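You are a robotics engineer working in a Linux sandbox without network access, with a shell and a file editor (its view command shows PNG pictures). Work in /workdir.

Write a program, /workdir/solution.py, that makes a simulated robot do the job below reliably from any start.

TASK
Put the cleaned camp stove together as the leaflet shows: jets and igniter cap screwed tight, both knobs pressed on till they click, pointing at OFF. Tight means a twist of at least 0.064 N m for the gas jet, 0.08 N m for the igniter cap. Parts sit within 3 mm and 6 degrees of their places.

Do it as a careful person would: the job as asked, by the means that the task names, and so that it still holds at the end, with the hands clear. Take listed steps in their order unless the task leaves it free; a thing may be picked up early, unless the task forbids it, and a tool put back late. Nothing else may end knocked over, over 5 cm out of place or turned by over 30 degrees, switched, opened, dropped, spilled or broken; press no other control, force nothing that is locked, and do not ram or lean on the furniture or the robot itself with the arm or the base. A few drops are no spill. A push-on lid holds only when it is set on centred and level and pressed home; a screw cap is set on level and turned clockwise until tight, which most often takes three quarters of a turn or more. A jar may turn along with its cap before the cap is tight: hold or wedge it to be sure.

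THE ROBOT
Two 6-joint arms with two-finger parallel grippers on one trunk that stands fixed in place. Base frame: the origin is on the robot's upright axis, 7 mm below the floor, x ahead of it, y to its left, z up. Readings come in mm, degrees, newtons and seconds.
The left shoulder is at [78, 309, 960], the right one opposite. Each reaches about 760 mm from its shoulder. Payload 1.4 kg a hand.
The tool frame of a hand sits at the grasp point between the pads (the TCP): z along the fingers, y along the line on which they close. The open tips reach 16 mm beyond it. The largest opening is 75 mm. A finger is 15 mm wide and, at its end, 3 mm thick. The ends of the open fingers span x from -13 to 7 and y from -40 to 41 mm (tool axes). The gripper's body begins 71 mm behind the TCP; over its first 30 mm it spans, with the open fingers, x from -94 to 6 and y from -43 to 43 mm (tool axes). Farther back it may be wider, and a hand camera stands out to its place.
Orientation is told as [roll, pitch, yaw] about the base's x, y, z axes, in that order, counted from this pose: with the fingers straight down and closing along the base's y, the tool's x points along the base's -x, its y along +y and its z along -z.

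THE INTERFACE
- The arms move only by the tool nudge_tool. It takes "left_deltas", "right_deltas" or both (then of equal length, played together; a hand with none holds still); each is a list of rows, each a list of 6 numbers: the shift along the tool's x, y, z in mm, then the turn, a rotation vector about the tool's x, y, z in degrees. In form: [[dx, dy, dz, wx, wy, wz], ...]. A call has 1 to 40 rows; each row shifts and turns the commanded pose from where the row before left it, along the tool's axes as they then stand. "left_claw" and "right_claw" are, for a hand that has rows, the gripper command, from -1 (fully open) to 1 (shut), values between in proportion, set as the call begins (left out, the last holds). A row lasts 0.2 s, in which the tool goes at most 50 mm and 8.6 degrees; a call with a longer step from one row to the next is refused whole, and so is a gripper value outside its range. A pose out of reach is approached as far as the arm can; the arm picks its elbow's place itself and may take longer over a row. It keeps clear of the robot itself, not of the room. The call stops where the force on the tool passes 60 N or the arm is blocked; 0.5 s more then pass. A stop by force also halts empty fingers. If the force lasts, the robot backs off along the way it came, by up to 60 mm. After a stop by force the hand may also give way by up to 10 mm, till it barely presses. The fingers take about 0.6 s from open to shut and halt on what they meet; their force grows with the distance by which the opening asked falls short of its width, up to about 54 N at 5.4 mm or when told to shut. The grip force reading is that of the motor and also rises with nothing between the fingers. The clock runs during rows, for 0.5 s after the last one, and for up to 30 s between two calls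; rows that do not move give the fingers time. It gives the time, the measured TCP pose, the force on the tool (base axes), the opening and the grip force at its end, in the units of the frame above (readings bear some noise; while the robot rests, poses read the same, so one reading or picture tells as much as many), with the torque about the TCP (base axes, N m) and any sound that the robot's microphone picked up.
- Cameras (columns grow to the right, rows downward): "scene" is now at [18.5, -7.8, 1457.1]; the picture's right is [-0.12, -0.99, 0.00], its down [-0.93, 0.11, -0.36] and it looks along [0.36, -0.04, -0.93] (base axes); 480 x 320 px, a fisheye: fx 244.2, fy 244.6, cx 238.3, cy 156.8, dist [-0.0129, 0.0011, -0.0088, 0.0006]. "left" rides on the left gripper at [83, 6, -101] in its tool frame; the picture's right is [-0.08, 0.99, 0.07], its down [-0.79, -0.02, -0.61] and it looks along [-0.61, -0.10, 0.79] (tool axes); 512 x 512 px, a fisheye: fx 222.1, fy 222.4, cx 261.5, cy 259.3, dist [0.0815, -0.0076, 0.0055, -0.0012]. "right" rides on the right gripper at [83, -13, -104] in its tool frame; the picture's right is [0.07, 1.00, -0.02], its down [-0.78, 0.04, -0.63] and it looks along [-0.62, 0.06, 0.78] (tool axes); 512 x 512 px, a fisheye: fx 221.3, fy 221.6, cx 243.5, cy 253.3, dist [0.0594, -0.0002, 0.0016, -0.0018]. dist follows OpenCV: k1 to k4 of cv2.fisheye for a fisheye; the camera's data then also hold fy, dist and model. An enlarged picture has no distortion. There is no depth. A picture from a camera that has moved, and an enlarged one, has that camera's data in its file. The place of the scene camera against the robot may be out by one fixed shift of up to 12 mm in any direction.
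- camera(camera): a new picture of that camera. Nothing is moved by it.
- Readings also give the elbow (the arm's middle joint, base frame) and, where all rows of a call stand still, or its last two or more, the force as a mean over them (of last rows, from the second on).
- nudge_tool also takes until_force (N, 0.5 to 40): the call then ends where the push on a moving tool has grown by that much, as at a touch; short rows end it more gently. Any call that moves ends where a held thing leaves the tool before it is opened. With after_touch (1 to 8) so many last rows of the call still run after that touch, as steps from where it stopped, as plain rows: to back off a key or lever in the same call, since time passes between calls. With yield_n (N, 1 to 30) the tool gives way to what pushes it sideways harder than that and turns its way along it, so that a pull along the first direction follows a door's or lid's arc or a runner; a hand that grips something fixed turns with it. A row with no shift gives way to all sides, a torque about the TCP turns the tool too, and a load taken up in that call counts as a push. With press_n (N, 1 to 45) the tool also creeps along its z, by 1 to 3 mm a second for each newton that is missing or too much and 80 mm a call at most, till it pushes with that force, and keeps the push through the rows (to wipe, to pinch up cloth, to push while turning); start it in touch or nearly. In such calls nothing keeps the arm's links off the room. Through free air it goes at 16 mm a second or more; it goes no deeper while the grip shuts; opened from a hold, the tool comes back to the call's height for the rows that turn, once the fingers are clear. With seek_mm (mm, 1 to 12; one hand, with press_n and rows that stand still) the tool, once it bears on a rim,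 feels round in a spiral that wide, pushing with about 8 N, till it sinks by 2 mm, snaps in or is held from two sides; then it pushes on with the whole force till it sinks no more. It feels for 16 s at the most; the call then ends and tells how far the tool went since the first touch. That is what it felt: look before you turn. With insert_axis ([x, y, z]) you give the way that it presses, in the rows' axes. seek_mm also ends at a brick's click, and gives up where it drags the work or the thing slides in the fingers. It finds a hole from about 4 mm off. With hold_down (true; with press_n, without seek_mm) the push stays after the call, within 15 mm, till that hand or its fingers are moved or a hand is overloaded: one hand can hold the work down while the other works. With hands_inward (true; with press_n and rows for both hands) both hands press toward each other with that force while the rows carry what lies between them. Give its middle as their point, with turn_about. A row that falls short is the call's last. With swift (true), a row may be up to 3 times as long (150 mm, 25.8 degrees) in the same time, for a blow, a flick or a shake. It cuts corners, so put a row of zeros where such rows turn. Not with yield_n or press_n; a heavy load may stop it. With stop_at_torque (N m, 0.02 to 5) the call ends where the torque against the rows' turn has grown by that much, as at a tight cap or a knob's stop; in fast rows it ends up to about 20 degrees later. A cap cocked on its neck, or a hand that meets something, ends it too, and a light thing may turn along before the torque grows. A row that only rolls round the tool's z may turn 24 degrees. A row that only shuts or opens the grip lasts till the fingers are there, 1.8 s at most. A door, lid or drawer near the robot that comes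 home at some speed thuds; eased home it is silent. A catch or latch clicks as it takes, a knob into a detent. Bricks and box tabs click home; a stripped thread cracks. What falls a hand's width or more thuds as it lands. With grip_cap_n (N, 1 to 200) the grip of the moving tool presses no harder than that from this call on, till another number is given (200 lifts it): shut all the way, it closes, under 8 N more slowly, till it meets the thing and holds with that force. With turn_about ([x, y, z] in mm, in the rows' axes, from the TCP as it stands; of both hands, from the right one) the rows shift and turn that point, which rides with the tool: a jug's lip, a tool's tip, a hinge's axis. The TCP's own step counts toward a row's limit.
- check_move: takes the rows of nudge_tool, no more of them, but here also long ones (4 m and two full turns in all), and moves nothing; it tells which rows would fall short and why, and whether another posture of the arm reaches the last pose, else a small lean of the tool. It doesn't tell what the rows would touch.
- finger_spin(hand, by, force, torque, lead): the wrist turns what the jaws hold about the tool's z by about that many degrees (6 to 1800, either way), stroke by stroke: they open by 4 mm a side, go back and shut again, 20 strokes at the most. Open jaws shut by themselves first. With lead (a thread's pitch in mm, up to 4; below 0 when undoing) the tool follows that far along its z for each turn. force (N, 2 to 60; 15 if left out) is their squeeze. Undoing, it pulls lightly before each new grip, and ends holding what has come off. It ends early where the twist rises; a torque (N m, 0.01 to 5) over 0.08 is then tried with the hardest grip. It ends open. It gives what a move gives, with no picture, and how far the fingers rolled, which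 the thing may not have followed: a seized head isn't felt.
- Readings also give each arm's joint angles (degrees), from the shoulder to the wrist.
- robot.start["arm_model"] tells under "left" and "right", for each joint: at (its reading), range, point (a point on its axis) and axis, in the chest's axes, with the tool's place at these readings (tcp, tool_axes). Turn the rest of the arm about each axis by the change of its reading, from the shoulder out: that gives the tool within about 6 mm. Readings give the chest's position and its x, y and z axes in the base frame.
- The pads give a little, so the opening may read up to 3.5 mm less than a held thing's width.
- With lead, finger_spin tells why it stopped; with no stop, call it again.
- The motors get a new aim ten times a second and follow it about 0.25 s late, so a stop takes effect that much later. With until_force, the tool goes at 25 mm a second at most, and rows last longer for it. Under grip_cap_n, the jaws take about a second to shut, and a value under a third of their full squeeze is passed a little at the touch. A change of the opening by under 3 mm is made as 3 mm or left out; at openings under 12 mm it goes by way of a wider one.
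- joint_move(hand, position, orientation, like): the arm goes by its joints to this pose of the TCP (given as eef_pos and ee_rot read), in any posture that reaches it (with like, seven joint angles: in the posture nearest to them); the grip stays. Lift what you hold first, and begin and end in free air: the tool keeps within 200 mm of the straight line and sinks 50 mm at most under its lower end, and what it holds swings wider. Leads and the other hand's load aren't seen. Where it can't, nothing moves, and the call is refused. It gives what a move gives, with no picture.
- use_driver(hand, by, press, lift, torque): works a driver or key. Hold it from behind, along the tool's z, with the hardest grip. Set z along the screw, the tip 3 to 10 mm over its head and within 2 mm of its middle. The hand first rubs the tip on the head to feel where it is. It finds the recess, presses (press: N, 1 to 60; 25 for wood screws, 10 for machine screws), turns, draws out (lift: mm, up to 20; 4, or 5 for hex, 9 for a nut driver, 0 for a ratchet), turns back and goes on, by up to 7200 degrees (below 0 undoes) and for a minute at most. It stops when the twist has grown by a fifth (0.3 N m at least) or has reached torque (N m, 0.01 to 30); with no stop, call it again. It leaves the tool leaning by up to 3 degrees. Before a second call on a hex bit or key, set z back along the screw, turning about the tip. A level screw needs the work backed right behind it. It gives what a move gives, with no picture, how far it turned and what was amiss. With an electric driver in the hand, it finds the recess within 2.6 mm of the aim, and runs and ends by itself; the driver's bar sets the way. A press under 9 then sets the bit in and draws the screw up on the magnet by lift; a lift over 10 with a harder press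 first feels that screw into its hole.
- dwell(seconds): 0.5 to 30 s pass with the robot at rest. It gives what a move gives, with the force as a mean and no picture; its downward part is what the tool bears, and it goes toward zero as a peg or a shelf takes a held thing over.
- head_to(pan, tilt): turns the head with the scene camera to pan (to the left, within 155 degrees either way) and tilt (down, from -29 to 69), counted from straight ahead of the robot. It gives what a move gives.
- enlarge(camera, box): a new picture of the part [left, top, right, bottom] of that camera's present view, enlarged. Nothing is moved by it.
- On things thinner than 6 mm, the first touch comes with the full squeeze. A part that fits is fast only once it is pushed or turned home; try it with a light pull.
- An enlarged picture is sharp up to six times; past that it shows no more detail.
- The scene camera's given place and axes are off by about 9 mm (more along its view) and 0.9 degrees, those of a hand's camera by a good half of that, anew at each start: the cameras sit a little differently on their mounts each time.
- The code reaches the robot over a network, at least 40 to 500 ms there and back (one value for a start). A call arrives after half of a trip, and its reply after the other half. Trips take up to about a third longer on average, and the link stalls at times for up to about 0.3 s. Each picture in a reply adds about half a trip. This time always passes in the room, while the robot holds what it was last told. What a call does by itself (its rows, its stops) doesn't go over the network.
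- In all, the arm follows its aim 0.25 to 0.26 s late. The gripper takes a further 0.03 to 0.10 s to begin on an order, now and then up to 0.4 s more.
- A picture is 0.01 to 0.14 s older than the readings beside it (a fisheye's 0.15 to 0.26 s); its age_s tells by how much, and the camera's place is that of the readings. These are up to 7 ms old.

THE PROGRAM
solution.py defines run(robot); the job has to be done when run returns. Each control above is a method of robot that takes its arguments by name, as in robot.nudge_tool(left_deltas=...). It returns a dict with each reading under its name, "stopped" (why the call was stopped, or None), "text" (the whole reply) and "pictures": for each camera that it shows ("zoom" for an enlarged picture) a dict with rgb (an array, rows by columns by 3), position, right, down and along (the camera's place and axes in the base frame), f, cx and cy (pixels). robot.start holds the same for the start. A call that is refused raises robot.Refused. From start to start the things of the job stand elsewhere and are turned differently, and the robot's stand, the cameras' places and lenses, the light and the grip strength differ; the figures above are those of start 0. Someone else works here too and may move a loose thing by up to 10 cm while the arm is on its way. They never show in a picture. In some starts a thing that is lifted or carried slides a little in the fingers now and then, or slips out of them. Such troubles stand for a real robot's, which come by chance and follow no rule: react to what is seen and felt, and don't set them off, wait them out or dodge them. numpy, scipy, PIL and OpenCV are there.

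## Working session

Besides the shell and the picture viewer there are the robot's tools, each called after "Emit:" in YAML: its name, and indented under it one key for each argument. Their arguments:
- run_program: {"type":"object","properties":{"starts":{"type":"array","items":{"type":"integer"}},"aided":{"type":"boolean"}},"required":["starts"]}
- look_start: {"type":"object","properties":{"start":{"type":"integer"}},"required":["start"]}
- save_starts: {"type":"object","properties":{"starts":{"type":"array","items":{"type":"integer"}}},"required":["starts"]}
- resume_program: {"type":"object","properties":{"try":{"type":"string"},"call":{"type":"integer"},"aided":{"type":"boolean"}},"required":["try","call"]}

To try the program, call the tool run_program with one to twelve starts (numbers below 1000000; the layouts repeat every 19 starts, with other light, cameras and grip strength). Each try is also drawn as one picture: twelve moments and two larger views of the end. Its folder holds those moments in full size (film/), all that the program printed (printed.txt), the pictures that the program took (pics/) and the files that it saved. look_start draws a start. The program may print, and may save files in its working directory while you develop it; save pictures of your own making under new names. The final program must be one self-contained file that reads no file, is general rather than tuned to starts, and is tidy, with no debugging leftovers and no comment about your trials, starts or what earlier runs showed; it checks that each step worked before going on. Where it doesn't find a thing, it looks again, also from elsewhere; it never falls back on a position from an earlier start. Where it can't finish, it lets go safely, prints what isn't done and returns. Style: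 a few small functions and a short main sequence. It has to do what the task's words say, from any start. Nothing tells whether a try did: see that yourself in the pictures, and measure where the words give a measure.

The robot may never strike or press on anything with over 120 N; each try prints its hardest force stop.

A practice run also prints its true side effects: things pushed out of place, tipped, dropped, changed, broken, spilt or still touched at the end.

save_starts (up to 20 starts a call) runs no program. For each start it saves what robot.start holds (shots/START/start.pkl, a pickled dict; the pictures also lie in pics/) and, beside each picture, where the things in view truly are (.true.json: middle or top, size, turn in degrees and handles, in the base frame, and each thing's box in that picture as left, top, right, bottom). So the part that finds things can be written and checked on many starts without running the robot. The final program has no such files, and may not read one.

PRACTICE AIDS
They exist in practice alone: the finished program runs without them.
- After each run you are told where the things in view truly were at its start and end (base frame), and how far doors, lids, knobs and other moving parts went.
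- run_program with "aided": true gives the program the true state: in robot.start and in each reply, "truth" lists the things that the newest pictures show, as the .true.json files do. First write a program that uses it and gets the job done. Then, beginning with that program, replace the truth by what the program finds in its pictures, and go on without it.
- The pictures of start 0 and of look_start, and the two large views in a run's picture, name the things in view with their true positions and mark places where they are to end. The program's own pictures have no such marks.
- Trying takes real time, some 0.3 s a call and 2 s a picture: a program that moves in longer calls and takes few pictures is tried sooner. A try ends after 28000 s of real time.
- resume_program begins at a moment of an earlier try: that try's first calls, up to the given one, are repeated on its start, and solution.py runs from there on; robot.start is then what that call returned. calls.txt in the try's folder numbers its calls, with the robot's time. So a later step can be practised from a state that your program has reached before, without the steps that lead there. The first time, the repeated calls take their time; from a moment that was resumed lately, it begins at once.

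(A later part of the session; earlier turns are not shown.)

```bash
cd /workdir; cat src/d_arm.py src/e_survey.py
```

```text
# --------------------------------------------------------------------- arm

JOINTS = [0, 1, 3, 4, 5, 6]
STRAIGHT_ELBOW = 14.0
FRICTION_LAG = np.array([0.25, 0.7, 0.15, 0.25, 0.3, 0.25])
STIFFNESS = np.array([80, 80, 80, 10, 10, 10])  # N m per radian
CAMERA_RADIUS = 26
MILD_SQUEEZE, FULL_SQUEEZE = 28, 200
LONGEST_LEAD = 225  # a command farther beyond the tool counts as a blocked arm


class Camera:
    """Takes pictures; a subclass tells where the camera truly is and what blocks its sight."""

    def __init__(self, robot, name):
        self.robot, self.name = robot, name
        self.picture = robot.start["pictures"][name]

    def wide_view(self):
        self.picture = self.robot.camera(camera=self.name)["pictures"][self.name]
        return self.view(self.picture)

    def close_view(self, point, radius):
        """An enlarged picture of what lies within the radius of a point."""
        wide = View(self.picture, self.eye())
        rows, columns = wide.rgb.shape[:2]
        half = np.clip(wide.focal[0] * radius / norm(point - at(wide.pose)), 36, 150)
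        u, v = np.clip(wide.project(point), half, (columns - half, rows - half))
        box = [int(edge) for edge in (u - half, v - half, u + half, v + half)]
        return self.view(self.robot.enlarge(camera=self.name, box=box)["pictures"]["zoom"])


class Head(Camera):
    """The scene camera."""

    def __init__(self, robot):
        super().__init__(robot, "scene")
        self.correction = np.eye(4)

    def eye(self):
        return self.correction @ camera_pose(self.picture)

    def view(self, picture):
        return View(picture, self.correction @ camera_pose(picture))

    def face(self, pan, tilt):
        self.robot.head_to(pan=pan, tilt=tilt)
        return self.wide_view()


class Arm(Camera):
    """An arm with its hand camera. Joint angles are true ones: the readings plus the offsets."""

    def __init__(self, robot, name):
        super().__init__(robot, name)
        self.reply = robot.start
        model = robot.start["arm_model"][name]
        chest = shift(*robot.start["chest position"])
        self.zero = np.array(model["at"])[JOINTS]
        self.low, self.high = np.array(model["range"])[JOINTS].T
        self.low[2] = STRAIGHT_ELBOW + 12
        self.pivots = apply(chest, model["point"])[JOINTS]
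        self.axes = unit(np.array(model["axis"])[JOINTS])
        self.screws = np.zeros((6, 4, 4))
        self.screws[:, :3, :3] = np.cross(np.eye(3), self.axes[:, None])
        self.screws[:, :3, 3] = np.cross(self.pivots, self.axes)
        self.rest = chest @ shift(*model["tcp"])
        self.rest[:3, :3] = Rotation.from_matrix(np.transpose(model["tool_axes"])).as_matrix()
        self.base = np.eye(4)
        self.offsets = self.lead = self.sag = np.zeros(6)
        self.weight, self.heard = 0, ""
        self.read = self.sent = self.zero
        self.told_mount = self.seen_mount = self.mount = inv(self.told_pose()) @ camera_pose(self.picture)

    def reading(self, name):
        return np.array(self.reply[f"{self.name}_{name}"])

    def told_pose(self):
        return tool_pose(np.r_[self.reading("eef_pos"), self.reading("ee_rot")])

    def chain(self, angles):
        """The tool's pose and its rates of shift and turn with each joint, per radian. Takes stacks too."""
        turns = np.radians(angles - self.zero)[..., None, None]
        links = np.eye(4) + np.sin(turns) * self.screws + (1 - np.cos(turns)) * (self.screws @ self.screws)
        frames = np.stack(list(accumulate(np.moveaxis(links, -3, 0), np.matmul)), axis=-3)
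        pose, frames = self.base @ frames[..., -1, :, :] @ self.rest, (self.base @ frames)[..., :3, :]
        axes = np.einsum("...jab,jb->...ja", frames[..., :3], self.axes)
        pivots = np.einsum("...jab,jb->...ja", frames[..., :3], self.pivots) + frames[..., 3]
        return pose, np.concatenate([np.cross(axes, at(pose)[..., None, :] - pivots), axes], -1).swapaxes(-1, -2)

    def forward(self, angles):
        return self.chain(angles)[0]

    def solve(self, goal, angles=(0, 40, 80, 50, 90, 0), margin=2.0):
        """The joint angles that come nearest to a pose, in position first, and their miss. Takes stacks too."""
        low, high = self.low + self.offsets + margin, self.high + self.offsets - margin
        angles = np.zeros(goal.shape[:-2] + (6,)) + angles
        for _ in range(30):
            pose, rates = self.chain(angles)
            rates[..., 3:, :] *= 60
            turn = Rotation.from_matrix((goal @ inv(pose))[..., :3, :3]).as_rotvec()
            miss = np.concatenate([at(goal) - at(pose), 60 * turn], -1)
            damping = (30 + 60 * norm(miss, axis=-1)[..., None, None]) * np.eye(6)
            for _ in range(3):
                back = rates.swapaxes(-1, -2)
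                step = np.degrees(np.linalg.solve(back @ rates + damping, back @ miss[..., None])[..., 0])
                rates = rates * np.where(step > 0, angles < high, angles > low)[..., None, :]
            step *= 20 / np.abs(step).max(axis=-1, keepdims=True, initial=20)
            angles = np.clip(angles + step, low, high)
            if np.abs(step).max() < 0.003:
                break
        return angles, norm(miss, axis=-1)

    def note(self, told):
        self.read = self.solve(self.base @ told, self.reading("joint angles")[JOINTS], margin=-20)[0]

    @property
    def angles(self):
        return self.read + self.offsets

    @property
    def aim(self):
        return self.sent + self.offsets - self.lead - self.sag

    @property
    def pose(self):
        return self.forward(self.angles)

    @property
    def opening(self):
        return float(self.reading("opening"))

    @property
    def clicked(self):
        """Whether a push fit was heard to go home, and not to come off again."""
        return max(self.heard.rfind("snap"), self.heard.rfind("click")) > self.heard.rfind("pop")

    def eye(self):
        return self.pose @ self.mount

    def view(self, picture):
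        self.note(camera_pose(picture) @ inv(self.told_mount))
        return View(picture, self.eye(), [(hand_shape(round(self.opening, 1)), self.pose)])

    def follow(self, path, rest=0, opening=None, squeeze=FULL_SQUEEZE, swift=False):
        """Go through joint angles, one row each, and rest for some rows."""
        rows, options = [], {"swift": swift}
        for angles in path:
            self.lead = np.clip(self.lead + 5 * (angles - self.aim), -FRICTION_LAG, FRICTION_LAG)
            self.sag = self.pushing(angles, self.weight * UP) - angles
            before, self.sent = self.sent, angles - self.offsets + self.lead + self.sag
            rows += self._rows(before, self.sent, 3 if swift else 1)
        rows += [[0.0] * 6] * rest
        if opening is not None:
            options.update({f"{self.name}_claw": float(np.clip(1 - opening / 37.5, -1, 1)), "grip_cap_n": squeeze})
        for first in range(0, len(rows), 40):
            self.reply = self.robot.nudge_tool(**{f"{self.name}_deltas": rows[first:first + 40]}, **options)
            self.note(self.told_pose())
            self.heard += str(self.reply.get("heard") or "")
            if self.reply["stopped"] or "short" in self.reply["text"]:
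                reason, goal = self.reply["stopped"], self.forward(self.aim)
                self.halt()
                if reason or norm(untwist(inv(goal) @ self.pose)) > 20:
                    raise Trouble(reason or "a pose was out of reach")
                return

    def _rows(self, start, end, speed):
        row = untwist(inv(self.forward(start)) @ self.forward(end))
        elbow = abs(end[2] - start[2]) / max(end[2], self.low[2])
        if max(norm(row[:3]) / 49, norm(row[3:]) / 8.5, 6 * elbow) < speed:
            return [row.tolist()]
        return self._rows(start, (start + end) / 2, speed) + self._rows((start + end) / 2, end, speed)

    def halt(self):
        """Command the arm to where it is, so that its command is known again."""
        self.sent, self.lead, self.sag = self.read, np.zeros(6), np.zeros(6)
        with suppress(self.robot.Refused):
            self.reply = self.robot.joint_move(hand=self.name, position=self.reading("eef_pos").tolist(),
                                               orientation=self.reading("ee_rot").tolist(),
                                               like=self.reading("joint angles").tolist())
        self.note(self.told_pose())

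    def route(self, goals, step=40.0, turn=8.0, angles=None):
        """Joint angles along straight lines through poses, a step of so many mm or degrees apart."""
        angles = self.aim if angles is None else angles
        path, stops = [], [tool_numbers(pose) for pose in (self.forward(angles), *goals)]
        for start, end in zip(stops, stops[1:]):
            count = int(max(norm((end - start)[:3]) / step, norm((end - start)[3:]) / turn)) + 1
            for numbers in np.linspace(start, end, count + 1)[1:]:
                angles = self.solve(tool_pose(numbers), angles)[0]
                path.append(angles)

    def move(self, *goals, step=40.0, **options):
        self.follow(self.route(goals, step), **options)

    def glide(self, angles, rows, **options):
        self.follow(np.linspace(self.aim, angles, rows + 1)[1:], **options)

    def pushing(self, angles, force):
        """The aim that makes the tool push with a force where it is held up at these angles."""
        return angles + np.degrees(force @ self.chain(angles)[1][..., :3, :] / 1000 / STIFFNESS)

    def pressing(self, angles, force, longest_lead=LONGEST_LEAD):
        """The aim that presses down with a force, slanting outwards where the arm is too soft to do it straight."""
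        point = at(self.forward(angles))
        outwards = unit((point - self.pivots[0]) * (1, 1, 0))
        for slant in np.arange(0, 0.55, 0.05):
            aim = self.pushing(angles, force * (slant * outwards - UP))
            if norm(at(self.forward(aim)) - point) < longest_lead:
                return aim
        raise Trouble(f"the {self.name} arm is too soft for this force")

    def weigh(self):
        """Learn from the tool's sagging what it bears."""
        aimed, firmer = (at(self.forward(aim))[2] for aim in (self.aim, self.pushing(self.aim, UP)))
        self.weight += (aimed - at(self.pose)[2]) / (firmer - aimed)
        log("weight", self.weight, at(self.forward(self.aim)) - at(self.pose))

    def release(self, opening, rise):
        """Relax, open the fingers and draw them up."""
        self.weight = 0
        self.glide(self.angles, 2)
        self.follow([*[self.aim] * 4, *self.route([shift(0, 0, rise) @ self.pose], step=8)], rest=1, opening=opening)

    def holds(self, part):
        return -3.5 < self.opening - part.grip_width < 0.5

    def clearance(self, pose, opening, points):
        """How near the fingers or the camera would come to any of the points."""
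        local = (points - at(pose)) @ pose[:3, :3]
        beside = np.r_[local[(local[:, 2] < 36) & (np.abs(local[:, :2] + (30, 0)) < 85).all(axis=1)], [(0, 0, 50)]]
        return min(norm(local - at(self.mount), axis=1).min() - CAMERA_RADIUS,
                   hand_shape(round(opening), filled=True).distance(beside))

    def park(self):
        """Lift the hand and take it aside, out of the scene camera's sight of the bench."""
        aside = hand_pose(self.pivots[0] * (0, 1.6, 0) + (270, 0, 960), 0, 0)
        if norm(at(aside) - at(self.pose)) > 40:
            self.move(shift(0, 0, max(0, at(aside)[2] - 40 - at(self.pose)[2])) @ self.pose, aside)

    def heading(self, point):
        return bearing(point - self.pivots[0])

    def span(self, point):
        return norm((point - apply(self.base, self.pivots[0]))[..., :2], axis=-1)


def tool_pose(numbers):
    """The pose for x, y, z, roll, pitch and yaw as the robot tells them."""
    return twist([*numbers[:3], *Rotation.from_euler("xyz", numbers[3:], True).as_rotvec(True)]) @ FINGERS_DOWN


def tool_numbers(pose):
    return np.r_[at(pose), Rotation.from_matrix((pose @ FINGERS_DOWN)[:3, :3]).as_euler("xyz", True)]


def hand_pose(point, yaw, lean):
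    """The tool's pose with the lowest edge of its fingertips at a point, leaning away from its camera."""
    turn = spin(yaw) @ twist([0, 0, 0, 0, -lean, 0]) @ FINGERS_DOWN
    middle, lowest = apply(turn, (0.3 + lean / 11, 0, 16)), apply(turn, (7, 0, 16))
    return shift(*(point - np.r_[middle[:2], lowest[2]])) @ turn
# ------------------------------------------------------------------ survey

BENCH = np.array([560.0, 0.0, 800.0])
GLANCES = [(0, 52), (20, 45), (-20, 60)]
PLAINEST_FIRST = ["igniter cap", "pan support", "flame ring", "burner cap", "gas knob", "burner head", "gas jet"]
LOOKS = [  # bearing beside the stove, distance short of it, height over it, yaw towards it, added lean
    (0, 110, 150, 0, 0), (14, 70, 120, -45, 0), (6, 40, 70, -25, 15), (0, 20, 50, 0, 10),
    (-6, 40, 70, 25, 15), (-14, 70, 120, 45, 0), (0, 190, 60, 0, 0),
]


class Bench:
    """The robot's cameras and arms, and what it knows of the stove, the trays and the parts."""

    def __init__(self, robot):
        self.head, self.arms = Head(robot), [Arm(robot, "left"), Arm(robot, "right")]
        self.stove, self.leaflet, self.trays, self.parts = None, None, [], list_parts()
        self.level = BENCH[2]  # of the stove's top

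    def placed(self, but=None):
        """The shapes and poses of the parts."""
        return [(part.shape, self.stove @ part.home if part.done else part.pose)
                for part in self.parts if part is not but and part.pose is not None]

    def things(self, but=None):
        return [(STOVE, self.stove), *((TRAY_WALLS, tray) for tray in self.trays), *self.placed(but)]

    def obstacles(self, but=None):
        return np.concatenate([apply(pose, shape.skin) for shape, pose in self.things(but)])

    def floor(self, points):
        """The height of the stove's top, of a tray's bottom or of the table, whichever is under each point."""
        over = [(np.abs(apply(inv(pose), points)[..., :2]) < half).all(axis=-1) for pose, half in
                [(self.stove @ shift(0, -31), (167, 106)), *((tray, (177, 127)) for tray in self.trays)]]
        return at(self.stove)[2] + np.select(over, (0, TRAY_Z, TRAY_Z), TABLE_Z)

    def headroom(self, points):
        """How far the points stay in front of the leaflet's shelf, which overhangs the table."""
        return -apply(inv(self.leaflet), points)[:, 0].max()

    def nearer_arm(self, point):
        return min(self.arms, key=lambda arm: arm.span(point))

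    def clear(self, but=None):
        for arm in self.arms:
            if arm is not but:
                arm.park()


def find_stove(bench):
    """The stove's pose by the scene camera, from its green control panel."""
    middle, guess = shift(0, -PANEL_Y), shift(*BENCH[:2], bench.level)
    spread = (15, 15, 15, 1, 1, 2) if bench.stove is None else (15, 15, 0.01, 0.01, 0.01, 2)
    for pan, tilt in GLANCES:
        bench.head.face(pan, tilt)
        overview = bench.head.close_view(BENCH, 420)
        for _, panel in sweep(overview, PANEL, guess @ middle, 330, 12, range(0, 180, 6), count=3):
            _, panel = sweep(overview, PANEL, panel, 16, 3, range(-6, 7))[0]
            view, fits = bench.head.close_view(apply(panel, (0, PANEL_Y, 0)), 250), []
            for pose in (panel, panel @ inv(middle) @ spin(180) @ middle):
                view.blockers = [(part.shape, pose @ part.home) for part in bench.parts if part.done]
                fits.append(hunt([view], STOVE, pose, spread, (12, 8, 5, 3, 2, 1), tries=4))
            stove, score = max(fits, key=lambda item: item[1])
            log("stove", [round(s, 2) for _, s in fits])
            if score > 0.52:
                return stove
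    raise Trouble("the stove is not in sight")


def find_oblong(head, shape, guess):
    """The pose of a tray or the leaflet, which stand about square to the robot, near a point."""
    view = head.close_view(guess + shape.skin.mean(axis=0), 310)
    _, pose = sweep(view, shape, shift(*guess), 100, 6, np.arange(-12, 12.1, 1.5), margin=9)[0]
    return levelled(hunt([view], shape, pose, (5, 5, 0.1, 0.1, 0.1, 2), (5, 3, 2), tries=6)[0])


def turned_to_arrow(view, knob):
    """The knob's pose with its arrow where the picture is brightest."""
    poses = [knob @ spin(yaw) for yaw in range(0, 360, 5)]
    shaft = np.linspace(ARROW[:2].mean(axis=0), ARROW[2], 8)[1:-2]
    return poses[lookup(view.rgb, [view.project(apply(pose, shaft)) for pose in poses]).sum(axis=(1, 2)).argmax()]


def spot(bench, view, part, around, reach):
    """Where within reach of a pose, on its level and clear of the other parts, the part stands: (score, pose)."""
    coarse = range(0, 90, 5) if part.period == 90 else (0,)
    fine = {0: (0,), 90: range(-3, 4), 360: range(0, 360, 10)}[part.period]
    taken = np.concatenate([np.zeros((1, 3))] + [apply(pose, shape.skin) for shape, pose in bench.placed(but=part)])

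    def vacant(points):
        return (KDTree(taken[:, :2]).query(points[:, :2])[0] > max(0.7 * part.radius, 10)) \
            & (np.abs(bench.floor(points) - points[:, 2]) < 8)

    found = []
    for _, pose in sweep(view, part.shape, around, reach, 4, coarse, margin=2.5, count=4, allowed=vacant):
        tinted, pose = sweep(view, part.shape, pose, 4, 1, fine, margin=2)[0]
        if part.kind == "gas knob":
            pose = turned_to_arrow(view, pose)
        pose, outlined = fit([view], part.shape, pose, (3, 3, 0.1, 0.1, 0.1, 5), (2, 1.2, 0.8))
        found.append((tinted + outlined, levelled(pose)))
    return max(found, key=lambda item: item[0])


def find_part(bench, part, tray_views):
    """Look for a part where it was, then on the trays, then on the stove and the table from several sides."""
    def places():
        yield [(view, tray @ shift(0, 0, TRAY_Z - TABLE_Z), 172) for view, tray in zip(tray_views, bench.trays)]
        for pan, tilt in GLANCES:
            bench.head.face(pan, tilt)
            floors = [bench.stove, bench.stove @ shift(0, 0, TABLE_Z), *bench.trays]
            yield [(bench.head.close_view(at(floor), 280), floor, 230) for floor in floors]

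    if part.pose is not None:
        last, home = levelled(part.pose), at(bench.stove @ part.home)
        last[:3, 3] = home if norm(at(last) - home) < 25 else (*last[:2, 3], bench.floor(at(last)))
        view = bench.head.close_view(at(last), 150)
        view.blockers = bench.things(but=part)
        pose, score = hunt([view], part.shape, last, (3, 3, 0.1, 0.1, 0.1, 5), (3, 2, 1.2, 0.8), tries=5)
        log("again", part.name, round(score, 2), error(part, pose))
        if score > 0.55:
            return levelled(pose)
    for group in places():
        score, pose = max((spot(bench, view, part, floor, reach) for view, floor, reach in group),
                          key=lambda item: item[0])
        log("spot", part.name, round(score, 2), error(part, pose))
        if score > 1.12:
            return pose
    raise Trouble(f"the {part.name} is not in sight")


def survey(bench):
    """Find the stove, the trays and the loose parts by the scene camera."""
    bench.clear()
    stove = find_stove(bench)
    if bench.stove is None:
        upright = twist([0, 0, 0, *np.degrees(np.cross(stove[:3, 2], UP))])
        bench.head.correction = about(at(bench.head.eye()), upright)
        stove = bench.head.correction @ stove
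        bench.level = at(stove)[2]
        log(anchor(stove))
    bench.stove = levelled(stove)
    _, y, z = apply(stove, (0, -20, 0))
    bench.leaflet = find_oblong(bench.head, LEAFLET, (BENCH[0] + 190, y, z + LEAFLET_Z))
    bench.trays = [find_oblong(bench.head, TRAY, (BENCH[0], y + aside, z + TABLE_Z)) for aside in (310, -310)]
    tray_views = [bench.head.close_view(at(tray), 240) for tray in bench.trays]
    for part in sorted(bench.parts, key=lambda part: (PLAINEST_FIRST.index(part.kind), -part.radius)):
        if not part.done:
            part.pose = find_part(bench, part, tray_views)


def sort_twins(bench):
    """Of two equal parts, give each the place that is handier for the arm on its side."""
    def stretch(parts, poses):
        return max(bench.nearer_arm(at(pose)).span(at(bench.stove @ part.home)) for part, pose in zip(parts, poses))

    for kind in ("gas jet", "pan support", "gas knob"):
        a, b = (part for part in bench.parts if part.kind == kind)
        a.pose, b.pose = min([(a.pose, b.pose), (b.pose, a.pose)], key=lambda poses: stretch((a, b), poses))


# ------------------------------------------------------------- calibration

def adjust(arm, sightings, stove):
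    """Set the joint offsets, camera tilt and base pose that best explain how the arm saw the stove."""
    def misfit(x):
        arm.offsets, arm.mount = x[:6], twist([0, 0, 0, *x[6:9]]) @ arm.seen_mount
        arm.base = about(arm.pivots[0], twist(x[9:]))
        gaps = [untwist(inv(arm.forward(read + arm.offsets) @ arm.mount) @ stove @ inv(seen))
                for read, seen in sightings]
        return np.r_[np.ravel(gaps / np.repeat((0.8, 0.15), 3)), x / np.repeat((3, 3, 0.4, 14, 0.4), 3)]

    misfit(least_squares(misfit, np.zeros(15), loss="soft_l1", f_scale=2).x)


def lookout(arm, middle, aside, short, height, yaw, more_lean):
    """A pose within reach from which the hand camera has the stove's middle in front of the fingers."""
    heading = arm.heading(middle) + aside
    for span in np.arange(arm.span(middle) - short, 200, -15):
        point = apply(shift(*arm.pivots[0, :2]) @ spin(heading), (span, 0, middle[2] + height))
        lean = bearing((height + 110, norm((middle - point)[:2]) + 100)) - 33 + more_lean
        pose = hand_pose(point, heading + yaw, min(lean, 40))
        if arm.solve(pose, margin=20)[1] < 1:
            break
    return pose


def mount_by_fingers(views, told_mount, opening):
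    """The camera's pose on the tool, from where the fingers are in its pictures."""
    fingers, line = hand_shape(opening), np.arange(-15, 15.1, 1.5)
    for view in views:
        view.pose, view.blockers = told_mount, []
    poses = np.array([shift(*move) for move in product(line, repeat=3)])
    start = poses[sum(contrast(view, fingers, poses, 1.5) for view in views).argmax()]
    pose, _ = fit(views, fingers, np.eye(4), (4, 4, 4, 0.1, 0.1, 0.1), (2, 1, 0.5, 0.2), at(told_mount), start)
    return inv(pose) @ told_mount


def calibrate(arm, stove):
    """Learn the arm's errors from views of the stove, and its camera's place from its fingers."""
    sightings, views = [], []
    for look in LOOKS:
        arm.move(lookout(arm, apply(stove, (0, -30, 0)), *look), opening=75, rest=1)
        views.append(arm.wide_view())
        eye = views[-1].pose
        seen, score = hunt(views[-1:], STOVE, stove, (14, 14, 14, 3, 3, 3), (12, 8, 5, 3, 2, 1, 0.5), at(eye),
                           tries=4 if len(sightings) > 1 else 16)
        if score > 0.53:
            sightings.append((arm.read, inv(eye) @ seen))
            adjust(arm, sightings, stove)
    if len(sightings) < 4:
        raise Trouble(f"the {arm.name} hand's camera does not make out the stove")
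    arm.seen_mount = mount_by_fingers(views, arm.told_mount, arm.opening)
    adjust(arm, sightings, stove)
    arm.park()
```

```bash
cd /workdir; cat src/f_handle.py
```

```text
# ---------------------------------------------------------------- planning

LEANS = np.arange(0, 45, 5)


@dataclass
class Transfer:
    cost: float
    arm: Arm
    grasp: np.ndarray  # the tool's pose in the part's frame
    turn: np.ndarray  # about the upright, at the goal, as the part's symmetry allows
    spot: np.ndarray = None  # the goal, if it is not the part's home


def strain(arm, poses, openings, points):
    """How awkward each pose of the tool is, with the opening that it needs and the one that it wants.

    The strain is infinite where the pose is out of reach or the hand meets one of the points.
    """
    angles, miss = arm.solve(poses, margin=3)
    slack = np.minimum(angles - arm.offsets - arm.low, arm.high + arm.offsets - angles)
    costs = np.exp(-slack / (6, 6, 12, 6, 6, 6)) @ (4, 4, 10, 4, 4, 4) + (angles[:, 5] / 70) ** 2
    costs += np.where(miss < 0.5, tilt_of(poses @ FINGERS_DOWN) / 25, np.inf)
    points = points[norm(points - at(poses[0]), axis=1) < 190]
    for i in np.flatnonzero(miss < 0.5):
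        needed, wanted = (arm.clearance(poses[i], opening, points) for opening in openings)
        costs[i] += 12 * np.exp(-needed / 2.5) + 6.5 * np.exp(-max(wanted, 0) / 2.5) if needed > -2 else np.inf
    return costs


def easiest_reach(arms, point, openings, obstacles, yaws=range(0, 360, 10), leans=LEANS):
    """The arm and the pose with which the fingertips get to a point most easily."""
    poses = np.array([hand_pose(point, yaw, lean) for lean in leans for yaw in yaws])
    costs = np.array([strain(arm, poses, openings, obstacles) for arm in arms])
    if costs.min() == np.inf:
        raise Trouble("a place is out of reach")
    arm, pose = np.unravel_index(costs.argmin(), costs.shape)
    return arms[arm], poses[pose]


@lru_cache(None)
def grasps(part):
    """The ways to hold a part: the tool's pose in the part's frame for each lean and yaw."""
    yaws = range(0, 360, 90 if part.period == 90 else 10)
    return np.array([[spin(yaw) @ hand_pose(part.grip_point, 0, lean) for yaw in yaws] for lean in LEANS])


def surroundings(bench, part, pose):
    """The points that the hand has to keep clear of as it holds the part at a pose."""
    def beside(points):
        return points[norm((points - at(pose))[:, :2], axis=1) > part.radius + 1]

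    points = bench.obstacles(but=part)
    if part.kind != "pan support" and norm(at(pose) - at(bench.stove @ part.home)) < 12:
        points = beside(points)
    return np.r_[points, beside(apply(pose, part.shape.skin))] if part.kind == "burner head" else points


def grasp_costs(bench, part, pose, play):
    """The strain of holding the part at a pose, by arm, lean and yaw, with the fingers opening by so much play."""
    points = surroundings(bench, part, pose)
    poses, openings = (pose @ grasps(part)).reshape(-1, 4, 4), (part.grip_width + 4, part.grip_width + play)
    return np.reshape([strain(arm, poses, openings, points) for arm in bench.arms], (2, len(LEANS), -1))


def best_transfer(bench, part, taking, putting, spot=None):
    """The arm and the grasp that are easiest at both ends."""
    costs = taking[..., None] + putting[..., None, :]
    if part.period == 360:
        costs[..., np.eye(costs.shape[-1]) == 0] = np.inf
    arm, lean, take, put = np.unravel_index(costs.argmin(), costs.shape)
    turn = spin(360 * (put - take) / costs.shape[-1])
    return Transfer(costs.min(), bench.arms[arm], grasps(part)[lean, take], turn, spot)


def free_spot(bench, part, yaw, arms):
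    """A roomy place on a tray or the stove, handy for the arms, where the part can stand at this yaw."""
    on_tray = list(product(range(-150, 151, 10), range(-100, 101, 10), [TRAY_Z - TABLE_Z]))
    on_stove = list(product(range(-135, 136, 10), [PANEL_Y], [0]))
    spots = np.concatenate([apply(tray, on_tray) for tray in bench.trays])
    obstacles = bench.obstacles(but=part)
    obstacles = obstacles[obstacles[:, 2] > bench.floor(obstacles) + 1, :2]
    outline = apply(spin(yaw), part.shape.skin[::1 + len(part.shape.skin) // 150])
    if part.kind != "pan support":
        spots, outline = np.r_[spots, apply(bench.stove, on_stove)], np.r_[outline, outline[::4] / 3]
    room = KDTree(obstacles).query((spots[:, None] + outline)[..., :2], distance_upper_bound=20)[0].min(axis=1)
    stretch = np.max([np.abs(arm.span(spots) - 400) for arm in arms], axis=0)
    return shift(*spots[(60 * np.exp(-room / 5) + stretch / 20).argmin()]) @ spin(yaw)


def plan_transfer(bench, part, detour):
    """The part's next transfer: home, or to a stopover for a new grasp or the other hand, if that is worth a detour."""
    taking = grasp_costs(bench, part, part.pose, 14)
    putting = grasp_costs(bench, part, bench.stove @ part.home, 9)
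    if part.screwed:
        putting = np.max([np.roll(putting, steps, axis=2) for steps in range(5)], axis=0)
    choices = [best_transfer(bench, part, taking, putting)]
    if choices[0].cost > putting.min() + 2 + detour:
        for yaw, arms in product(range(0, part.period or 1, 30), ([bench.nearer_arm(at(part.pose))], bench.arms)):
            spot = free_spot(bench, part, yaw, arms)
            there = grasp_costs(bench, part, spot, 14)
            first = best_transfer(bench, part, taking, there, spot)
            first.cost = np.hypot(first.cost, best_transfer(bench, part, there, putting).cost) + detour
            choices.append(first)
    best = min(choices, key=lambda choice: choice.cost)
    log("PLAN", part.name, best.arm.name, round(choices[0].cost, 1), round(best.cost, 1), tool_numbers(part.pose @ best.grasp).round(), "HOME" if best.spot is None else "STOPOVER", tool_numbers((bench.stove @ part.home if best.spot is None else best.spot) @ best.turn @ best.grasp).round())
    if best.cost == np.inf:
        raise Trouble(f"no grasp brings the {part.name} to its place")
    return best


# ---------------------------------------------------------------- handling

FOUND = 0.45  # the least share of a part's outline that counts as seeing it
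CONFIRMED = 0.33  # the same where its place is well known
THREAD = 3 * 360


def travel(bench, arm, goal, load=((0, 0, 16),), **options):
    """Go up, across and down to a pose, with the load's points over everything and clear of the leaflet."""
    def aloft(pose, margin):
        points = apply(pose, load)
        back = min(0, bench.headroom(points) - margin) * bench.leaflet[:3, 0]
        return back, max(0, bench.obstacles()[:, 2].max() + 30 + 4 * arm.weight - points[:, 2].min()) * UP

    back, rise = aloft(arm.pose, 50)
    up, over = shift(*back + rise) @ arm.pose, shift(*np.add(*aloft(goal, 28))) @ goal
    descent = [shift(*share * (at(over) - at(goal))) @ goal for share in (1, 1, 0.4, 0.2, 0.07, 0, 0)]
    for stage in ([shift(*back + rise / 2) @ arm.pose, up], descent):
        arm.move(*stage, **options)
        log("stage", at(stage[-1]) - at(arm.forward(arm.aim)), at(arm.forward(arm.aim)) - at(arm.pose))
        if norm(at(arm.forward(arm.aim)) - at(arm.pose)) > 30:
            raise Trouble(f"the {arm.name} hand is held up on its way")


def trace_part(view, part, pose, doubt, turn):
    """The part's pose in a view, expected within so many mm and degrees of a pose, else looked for farther off."""
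    middle, blurs = apply(pose, (0, 0, part.height / 2)), np.array([5, 3, 2, 1, 0.5, 0.25])
    near, score = hunt([view], part.shape, pose, (doubt, doubt, doubt, 1, 1, turn), blurs[blurs <= doubt], middle, 5)
    if score < 0.6:
        spread = (9, 9, 7, 5, 5, 25 if part.kind == "gas knob" else 6)
        far, far_score = hunt([view], part.shape, pose, spread, blurs, middle, 20)
        if far_score > max(score, FOUND) + 0.08:
            return far
    if score < (FOUND if doubt > 3 else CONFIRMED):
        raise Trouble(f"the {part.name} is not where it was expected")
    return near


def sight(bench, part, pose, doubt=3):
    """Set the part's pose by the hand camera."""
    view = part.arm.close_view(apply(pose, (0, 0, part.height / 2)), 1.6 * part.radius + 12 + 2 * doubt)
    view.blockers += bench.things(but=part)
    part.pose = trace_part(view, part, pose, doubt, 0.7 * doubt)


def trace_stove(bench, views, pivot):
    """Set the stove's pose by views of a hand camera."""
    def attempt(spread, tries):
        for view in views:
            view.blockers[1:] = bench.placed()
        blurs = [blur for blur in (12, 8, 4, 2, 1, 0.5, 0.25) if blur <= spread[0]]
        return hunt(views, STOVE, levelled(bench.stove), spread, blurs, pivot, tries)

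    expected, near, far = bench.stove, (4, 4, 4, 0.4, 0.4, 0.8), (12, 12, 8, 1, 1, 4)
    stove, score = attempt(near, 1)
    if score < 0.6 or norm(at(stove) - at(expected)) > 5:
        bench.stove, _ = max((stove, score), attempt(far, 10), key=lambda item: item[1])
        stove, score = attempt(near, 3)
    if score < 0.46:
        bench.stove = expected
        raise Trouble("the stove is not where it was expected")
    bench.stove = stove


def inspect(bench, part, at_home=False):
    """Set the poses of the stove and of a part over it from the same pictures."""
    if at_home:
        part.pose = bench.stove @ part.home
    middle = apply(part.pose, (0, 0, part.height / 4))
    views = [part.arm.wide_view(), part.arm.close_view(middle, 1.3 * part.radius + 24)]
    trace_stove(bench, views, middle)
    views[1].blockers[1:] = bench.things(but=part)
    turn = 8 if at_home and part.kind == "gas knob" else 2
    part.pose = trace_part(views[1], part, bench.stove @ part.home if at_home else part.pose, 3, turn)


def misplacement(bench, part):
    """How far the part is from its home: aside, above, and in degrees of tilt or turn."""
    pose = inv(bench.stove @ part.home) @ part.pose
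    turn = wrap(yaw_of(pose), part.period) if part.period else 0
    return norm(at(pose)[:2]), at(pose)[2], np.hypot(turn, tilt_of(pose))


def grip(bench, part, arm, grasp):
    """Bring the fingers round the part and shut them."""
    part.arm, arm.heard, above = arm, "", part.height - part.grip_point[2]
    bench.clear(but=arm)
    travel(bench, arm, shift(0, 0, above + 20) @ part.pose @ grasp, opening=75)
    sight(bench, part, part.pose, doubt=7)
    aim, miss, obstacles = levelled(part.pose) @ grasp, np.zeros(3), surroundings(bench, part, part.pose)
    opening = max(part.grip_width + np.arange(6, 15, 2),
                  key=lambda width: min((width - part.grip_width) / 2, arm.clearance(aim, width, obstacles) + 2))
    arm.move(shift(0, 0, above + 5) @ aim, step=8, opening=opening, rest=1)
    for _ in range(6):
        arm.move(shift(0, 0, 5 + 1.6 * max(0, -miss[2])) @ aim, aim, step=5, rest=1)
        sight(bench, part, levelled(part.pose))
        miss = at(levelled(part.pose) @ grasp) - at(arm.pose)
        log("seen", part.name, error(part, part.pose), "to go", miss)
        if norm(miss) < 2.6:
            break
        aim = shift(*0.6 * miss) @ aim
    if norm(miss) > 5:
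        raise Trouble(f"the fingers do not get round the {part.name}")
    arm.follow([], rest=4, opening=0)
    if not arm.holds(part):
        raise Trouble(f"the fingers have not shut on the {part.name} alone")


def pull_off(part):
    """Pull harder and harder on a gripped knob until it is heard to come off."""
    arm, start = part.arm, part.arm.aim
    try:
        for force in range(3, 31, 3):
            arm.glide(arm.pressing(start, -force, longest_lead=180), 2, rest=1)
            log("pull", force, at(arm.pose), at(arm.forward(arm.aim)), ft(arm))
            if "pop" in arm.heard:
                return
        raise Trouble(f"the {part.name} does not come off again")
    finally:
        arm.glide(start, 6, rest=2)


def lift(bench, part):
    """Pull lightly on the gripped part. Tells whether it comes up, or else is fast in its place already."""
    arm, start = part.arm, part.arm.pose
    arm.weight = part.weight
    arm.move(shift(0, 0, 30) @ start, step=10, rest=2)
    aside, _, askew = misplacement(bench, part)
    if part.rest > 0 and aside < 15 and norm(at(arm.pose) - at(start)) < 12:
        if part.screwed or askew < 2.5:
            return False
        pull_off(part)
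    if not arm.holds(part):
        raise Trouble(f"the {part.name} is not in the hand")
    if part.weight:
        arm.weigh()
    part.pose = arm.pose @ inv(start) @ part.pose
    sight(bench, part, part.pose)
    log("held", arm.opening, error(part, part.pose), "rose", at(arm.pose) - at(start))
    return True


def carry(bench, part, goal):
    """Take the held part to a pose."""
    held = inv(part.arm.pose) @ part.pose
    try:
        travel(bench, part.arm, goal @ inv(held), apply(held, part.shape.skin), step=30)
    finally:
        part.pose = part.arm.pose @ held


def lower(part, goal, height):
    """Bring the held part down on a pose from so high above it, and press it on lightly."""
    arm = part.arm
    held, lag = inv(arm.pose) @ part.pose, 0.9 * np.clip(arm.aim - arm.angles, -3, 3)
    path = arm.route([shift(0, 0, height) @ goal @ inv(held), goal @ inv(held)], step=4, angles=arm.angles) + lag
    arm.follow([*path, *np.linspace(path[-1], arm.pushing(path[-1], -3 * UP), 4)[1:]], rest=1)
    part.pose = arm.pose @ held


def let_go(part):
    """Open the fingers and raise them over the part; over a knob so far that the camera sees its arrow."""
    part.arm.release(part.grip_width + 9, part.height - part.grip_point[2] + (36 if part.kind == "gas knob" else 14))


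def set_down(bench, part, spot):
    carry(bench, part, shift(0, 0, 12) @ spot)
    lower(part, spot, 6)
    part.pose = levelled(part.pose)
    part.pose[2, 3] = spot[2, 3]
    let_go(part)


def seat(bench, part, turn):
    """Set the held part on its home, lifting and correcting until it has dropped in."""
    arm, target, bias = part.arm, shift(0, 0, part.rest) @ part.home @ turn, np.zeros(3)
    clear = part.entry - part.rest + 4
    carry(bench, part, bench.stove @ shift(0, 0, clear + 9) @ target)
    for attempt in range(10):
        inspect(bench, part)
        log("hover", rel(bench, part, turn))
        lower(part, shift(*bias) @ bench.stove @ target, clear)
        inspect(bench, part)
        log("lowered", rel(bench, part, turn), ft(arm))
        aside, above, askew = misplacement(bench, part)
        play = min(1.5 + 0.15 * attempt, 2.2) if part.kind == "burner cap" else 2.6
        if aside < play and above < max(part.rest + 1.7, 3) and askew < 3:
            return
        bias += (at(bench.stove @ target) - at(part.pose)) * (0.4, 0.4, 0)
        held = inv(arm.pose) @ part.pose
        arm.move(shift(0, 0, 6) @ arm.pose, *(shift(*bias) @ bench.stove @ shift(0, 0, clear + extra) @ target @ inv(held)
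                                              for extra in (14, 6)), step=10, rest=1)
        part.pose = arm.pose @ held
    raise Trouble(f"the {part.name} does not drop into its place")


def widest_stroke(bench, part):
    """Joint angles along the longest clockwise swing of the hand about the part."""
    home = bench.stove @ part.home
    free = grasp_costs(bench, part, home, 8)[bench.arms.index(part.arm)] < 10
    runs = [(np.roll(row[::-1], first + 1).argmin(), -lean, first)
            for lean, row in enumerate(free) for first in range(len(row))]
    length, lean, first = max(runs)
    if length < 4:
        raise Trouble(f"there is no room to turn the {part.name}")
    spare = max(0, length - 19) // 2
    return part.arm.solve(home @ grasps(part)[-lean, first - np.arange(spare, length - spare)])[0]


def swing_back(part, stroke):
    """Open the fingers and swing them round the part to the start of the stroke."""
    arm = part.arm
    here = np.abs(stroke[:, 5] - arm.angles[5]).argmin()
    onto = arm.route([arm.forward(stroke[here])], angles=arm.angles)
    arm.follow([arm.angles] * 2 + [*onto, *stroke[:here:2][::-1]], opening=part.grip_width + 8, swift=True)


def run_down(bench, part):
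    """Start the held part on its thread and spin it most of the way down."""
    arm = part.arm
    start = arm.route([about(at(part.pose), spin(-yaw)) @ arm.pose for yaw in range(5, 41, 5)], angles=arm.angles)
    with suppress(Trouble):
        arm.follow(arm.pushing(start, -3 * UP))
    stroke = widest_stroke(bench, part)
    log("stroke", len(stroke), tool_numbers(arm.forward(stroke[0])), tool_numbers(arm.forward(stroke[-1])))
    for steps_left in range((THREAD - 60) // 10, 3, 1 - len(stroke)):
        with suppress(Trouble):
            swing_back(part, stroke)
            arm.follow([arm.aim] * 4 + [*stroke[1:steps_left + 1]], opening=0, squeeze=MILD_SQUEEZE, swift=True)


def twists_along(part, stroke, limit=np.inf):
    """The twists against the hand, about the part's axis, along a stroke that ends where they pass a limit."""
    arm, twists = part.arm, []
    offs = [apply(inv(arm.forward(stroke[0])), at(arm.pose))[0]]  # dev
    for angles in stroke[2::2]:
        arm.follow([angles], rest=2)
        lever = (at(arm.pose) - at(part.pose)) / 1000
        twists.append((arm.reading("moment") + np.cross(lever, arm.reading("force")))[2])
        offs.append(apply(inv(arm.forward(angles)), at(arm.pose))[0])  # dev
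        if len(twists) > 1 and np.mean(twists[-2:]) > limit:
            break
    log("twist", np.array(twists), "off", np.round(offs), arm.opening)
    return twists


def tighten(bench, part):
    """Turn the part on until the fingers slip on it with enough twist, in more than one fresh grip."""
    arm, needed = part.arm, TIGHT[part.kind]
    stroke, felt = widest_stroke(bench, part), [0] * 6
    swing_back(part, stroke)
    friction = np.mean(twists_along(part, stroke[:13]))
    for _ in range(14 + THREAD // (10 * len(stroke))):
        with suppress(Trouble):
            swing_back(part, stroke)
            inspect(bench, part, at_home=True)
            down, stroke = misplacement(bench, part)[1] < 1.2, widest_stroke(bench, part)
            log("tight", rel(bench, part))
            swing_back(part, stroke)
            arm.follow([], rest=4, opening=0, squeeze=6000 * needed / part.radius)
            felt += twists_along(part, stroke, friction + 0.7 * needed)
            if down and arm.holds(part) and min(np.median(felt[-6:]), np.mean(felt[-2:])) > friction + needed:
                return
    raise Trouble(f"the {part.name} does not get tight")


def touch(arm, pose):
    """Set the fingertips down on what lies at a pose, correcting the aim in the air first."""
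    aim = pose
    for height in (7, 5, *[-2] * 7):
        arm.move(shift(0, 0, height + 10) @ aim, shift(0, 0, height) @ aim, step=4, rest=1)
        miss = at(pose) + max(height, 0) * UP - at(arm.pose)
        log("on top", miss)
        if height < 0 and norm(miss[:2]) < 1.6 and miss[2] > -3:
            break
        aim = shift(*0.6 * miss) @ aim
    if norm(miss[:2]) > 3:
        raise Trouble(f"the {arm.name} fingertips do not land where they should")


def press_on(bench, part):
    """Press the knob down with the shut fingertips until it is heard to click."""
    arm, top = easiest_reach([part.arm], apply(part.pose, part.height * UP), (0, 0), bench.obstacles(but=part))
    arm.move(shift(0, 0, 18) @ top, shift(0, 0, 10) @ top, step=7, opening=0, rest=3)
    try:
        touch(arm, top)
        resting = arm.aim
        for force in range(12, 61, 6):
            arm.glide(arm.pressing(resting, force), 3, rest=1)
            log("press", force, at(arm.pose) - at(top), arm.reading("force"))
            if arm.clicked:
                log("snap at", force, ft(arm))
                return
        raise Trouble(f"the {part.name} does not click")
    finally:
        arm.glide(arm.solve(top, arm.angles)[0], 7)
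        arm.move(shift(0, 0, 16) @ top, step=8, rest=1, opening=45)
```

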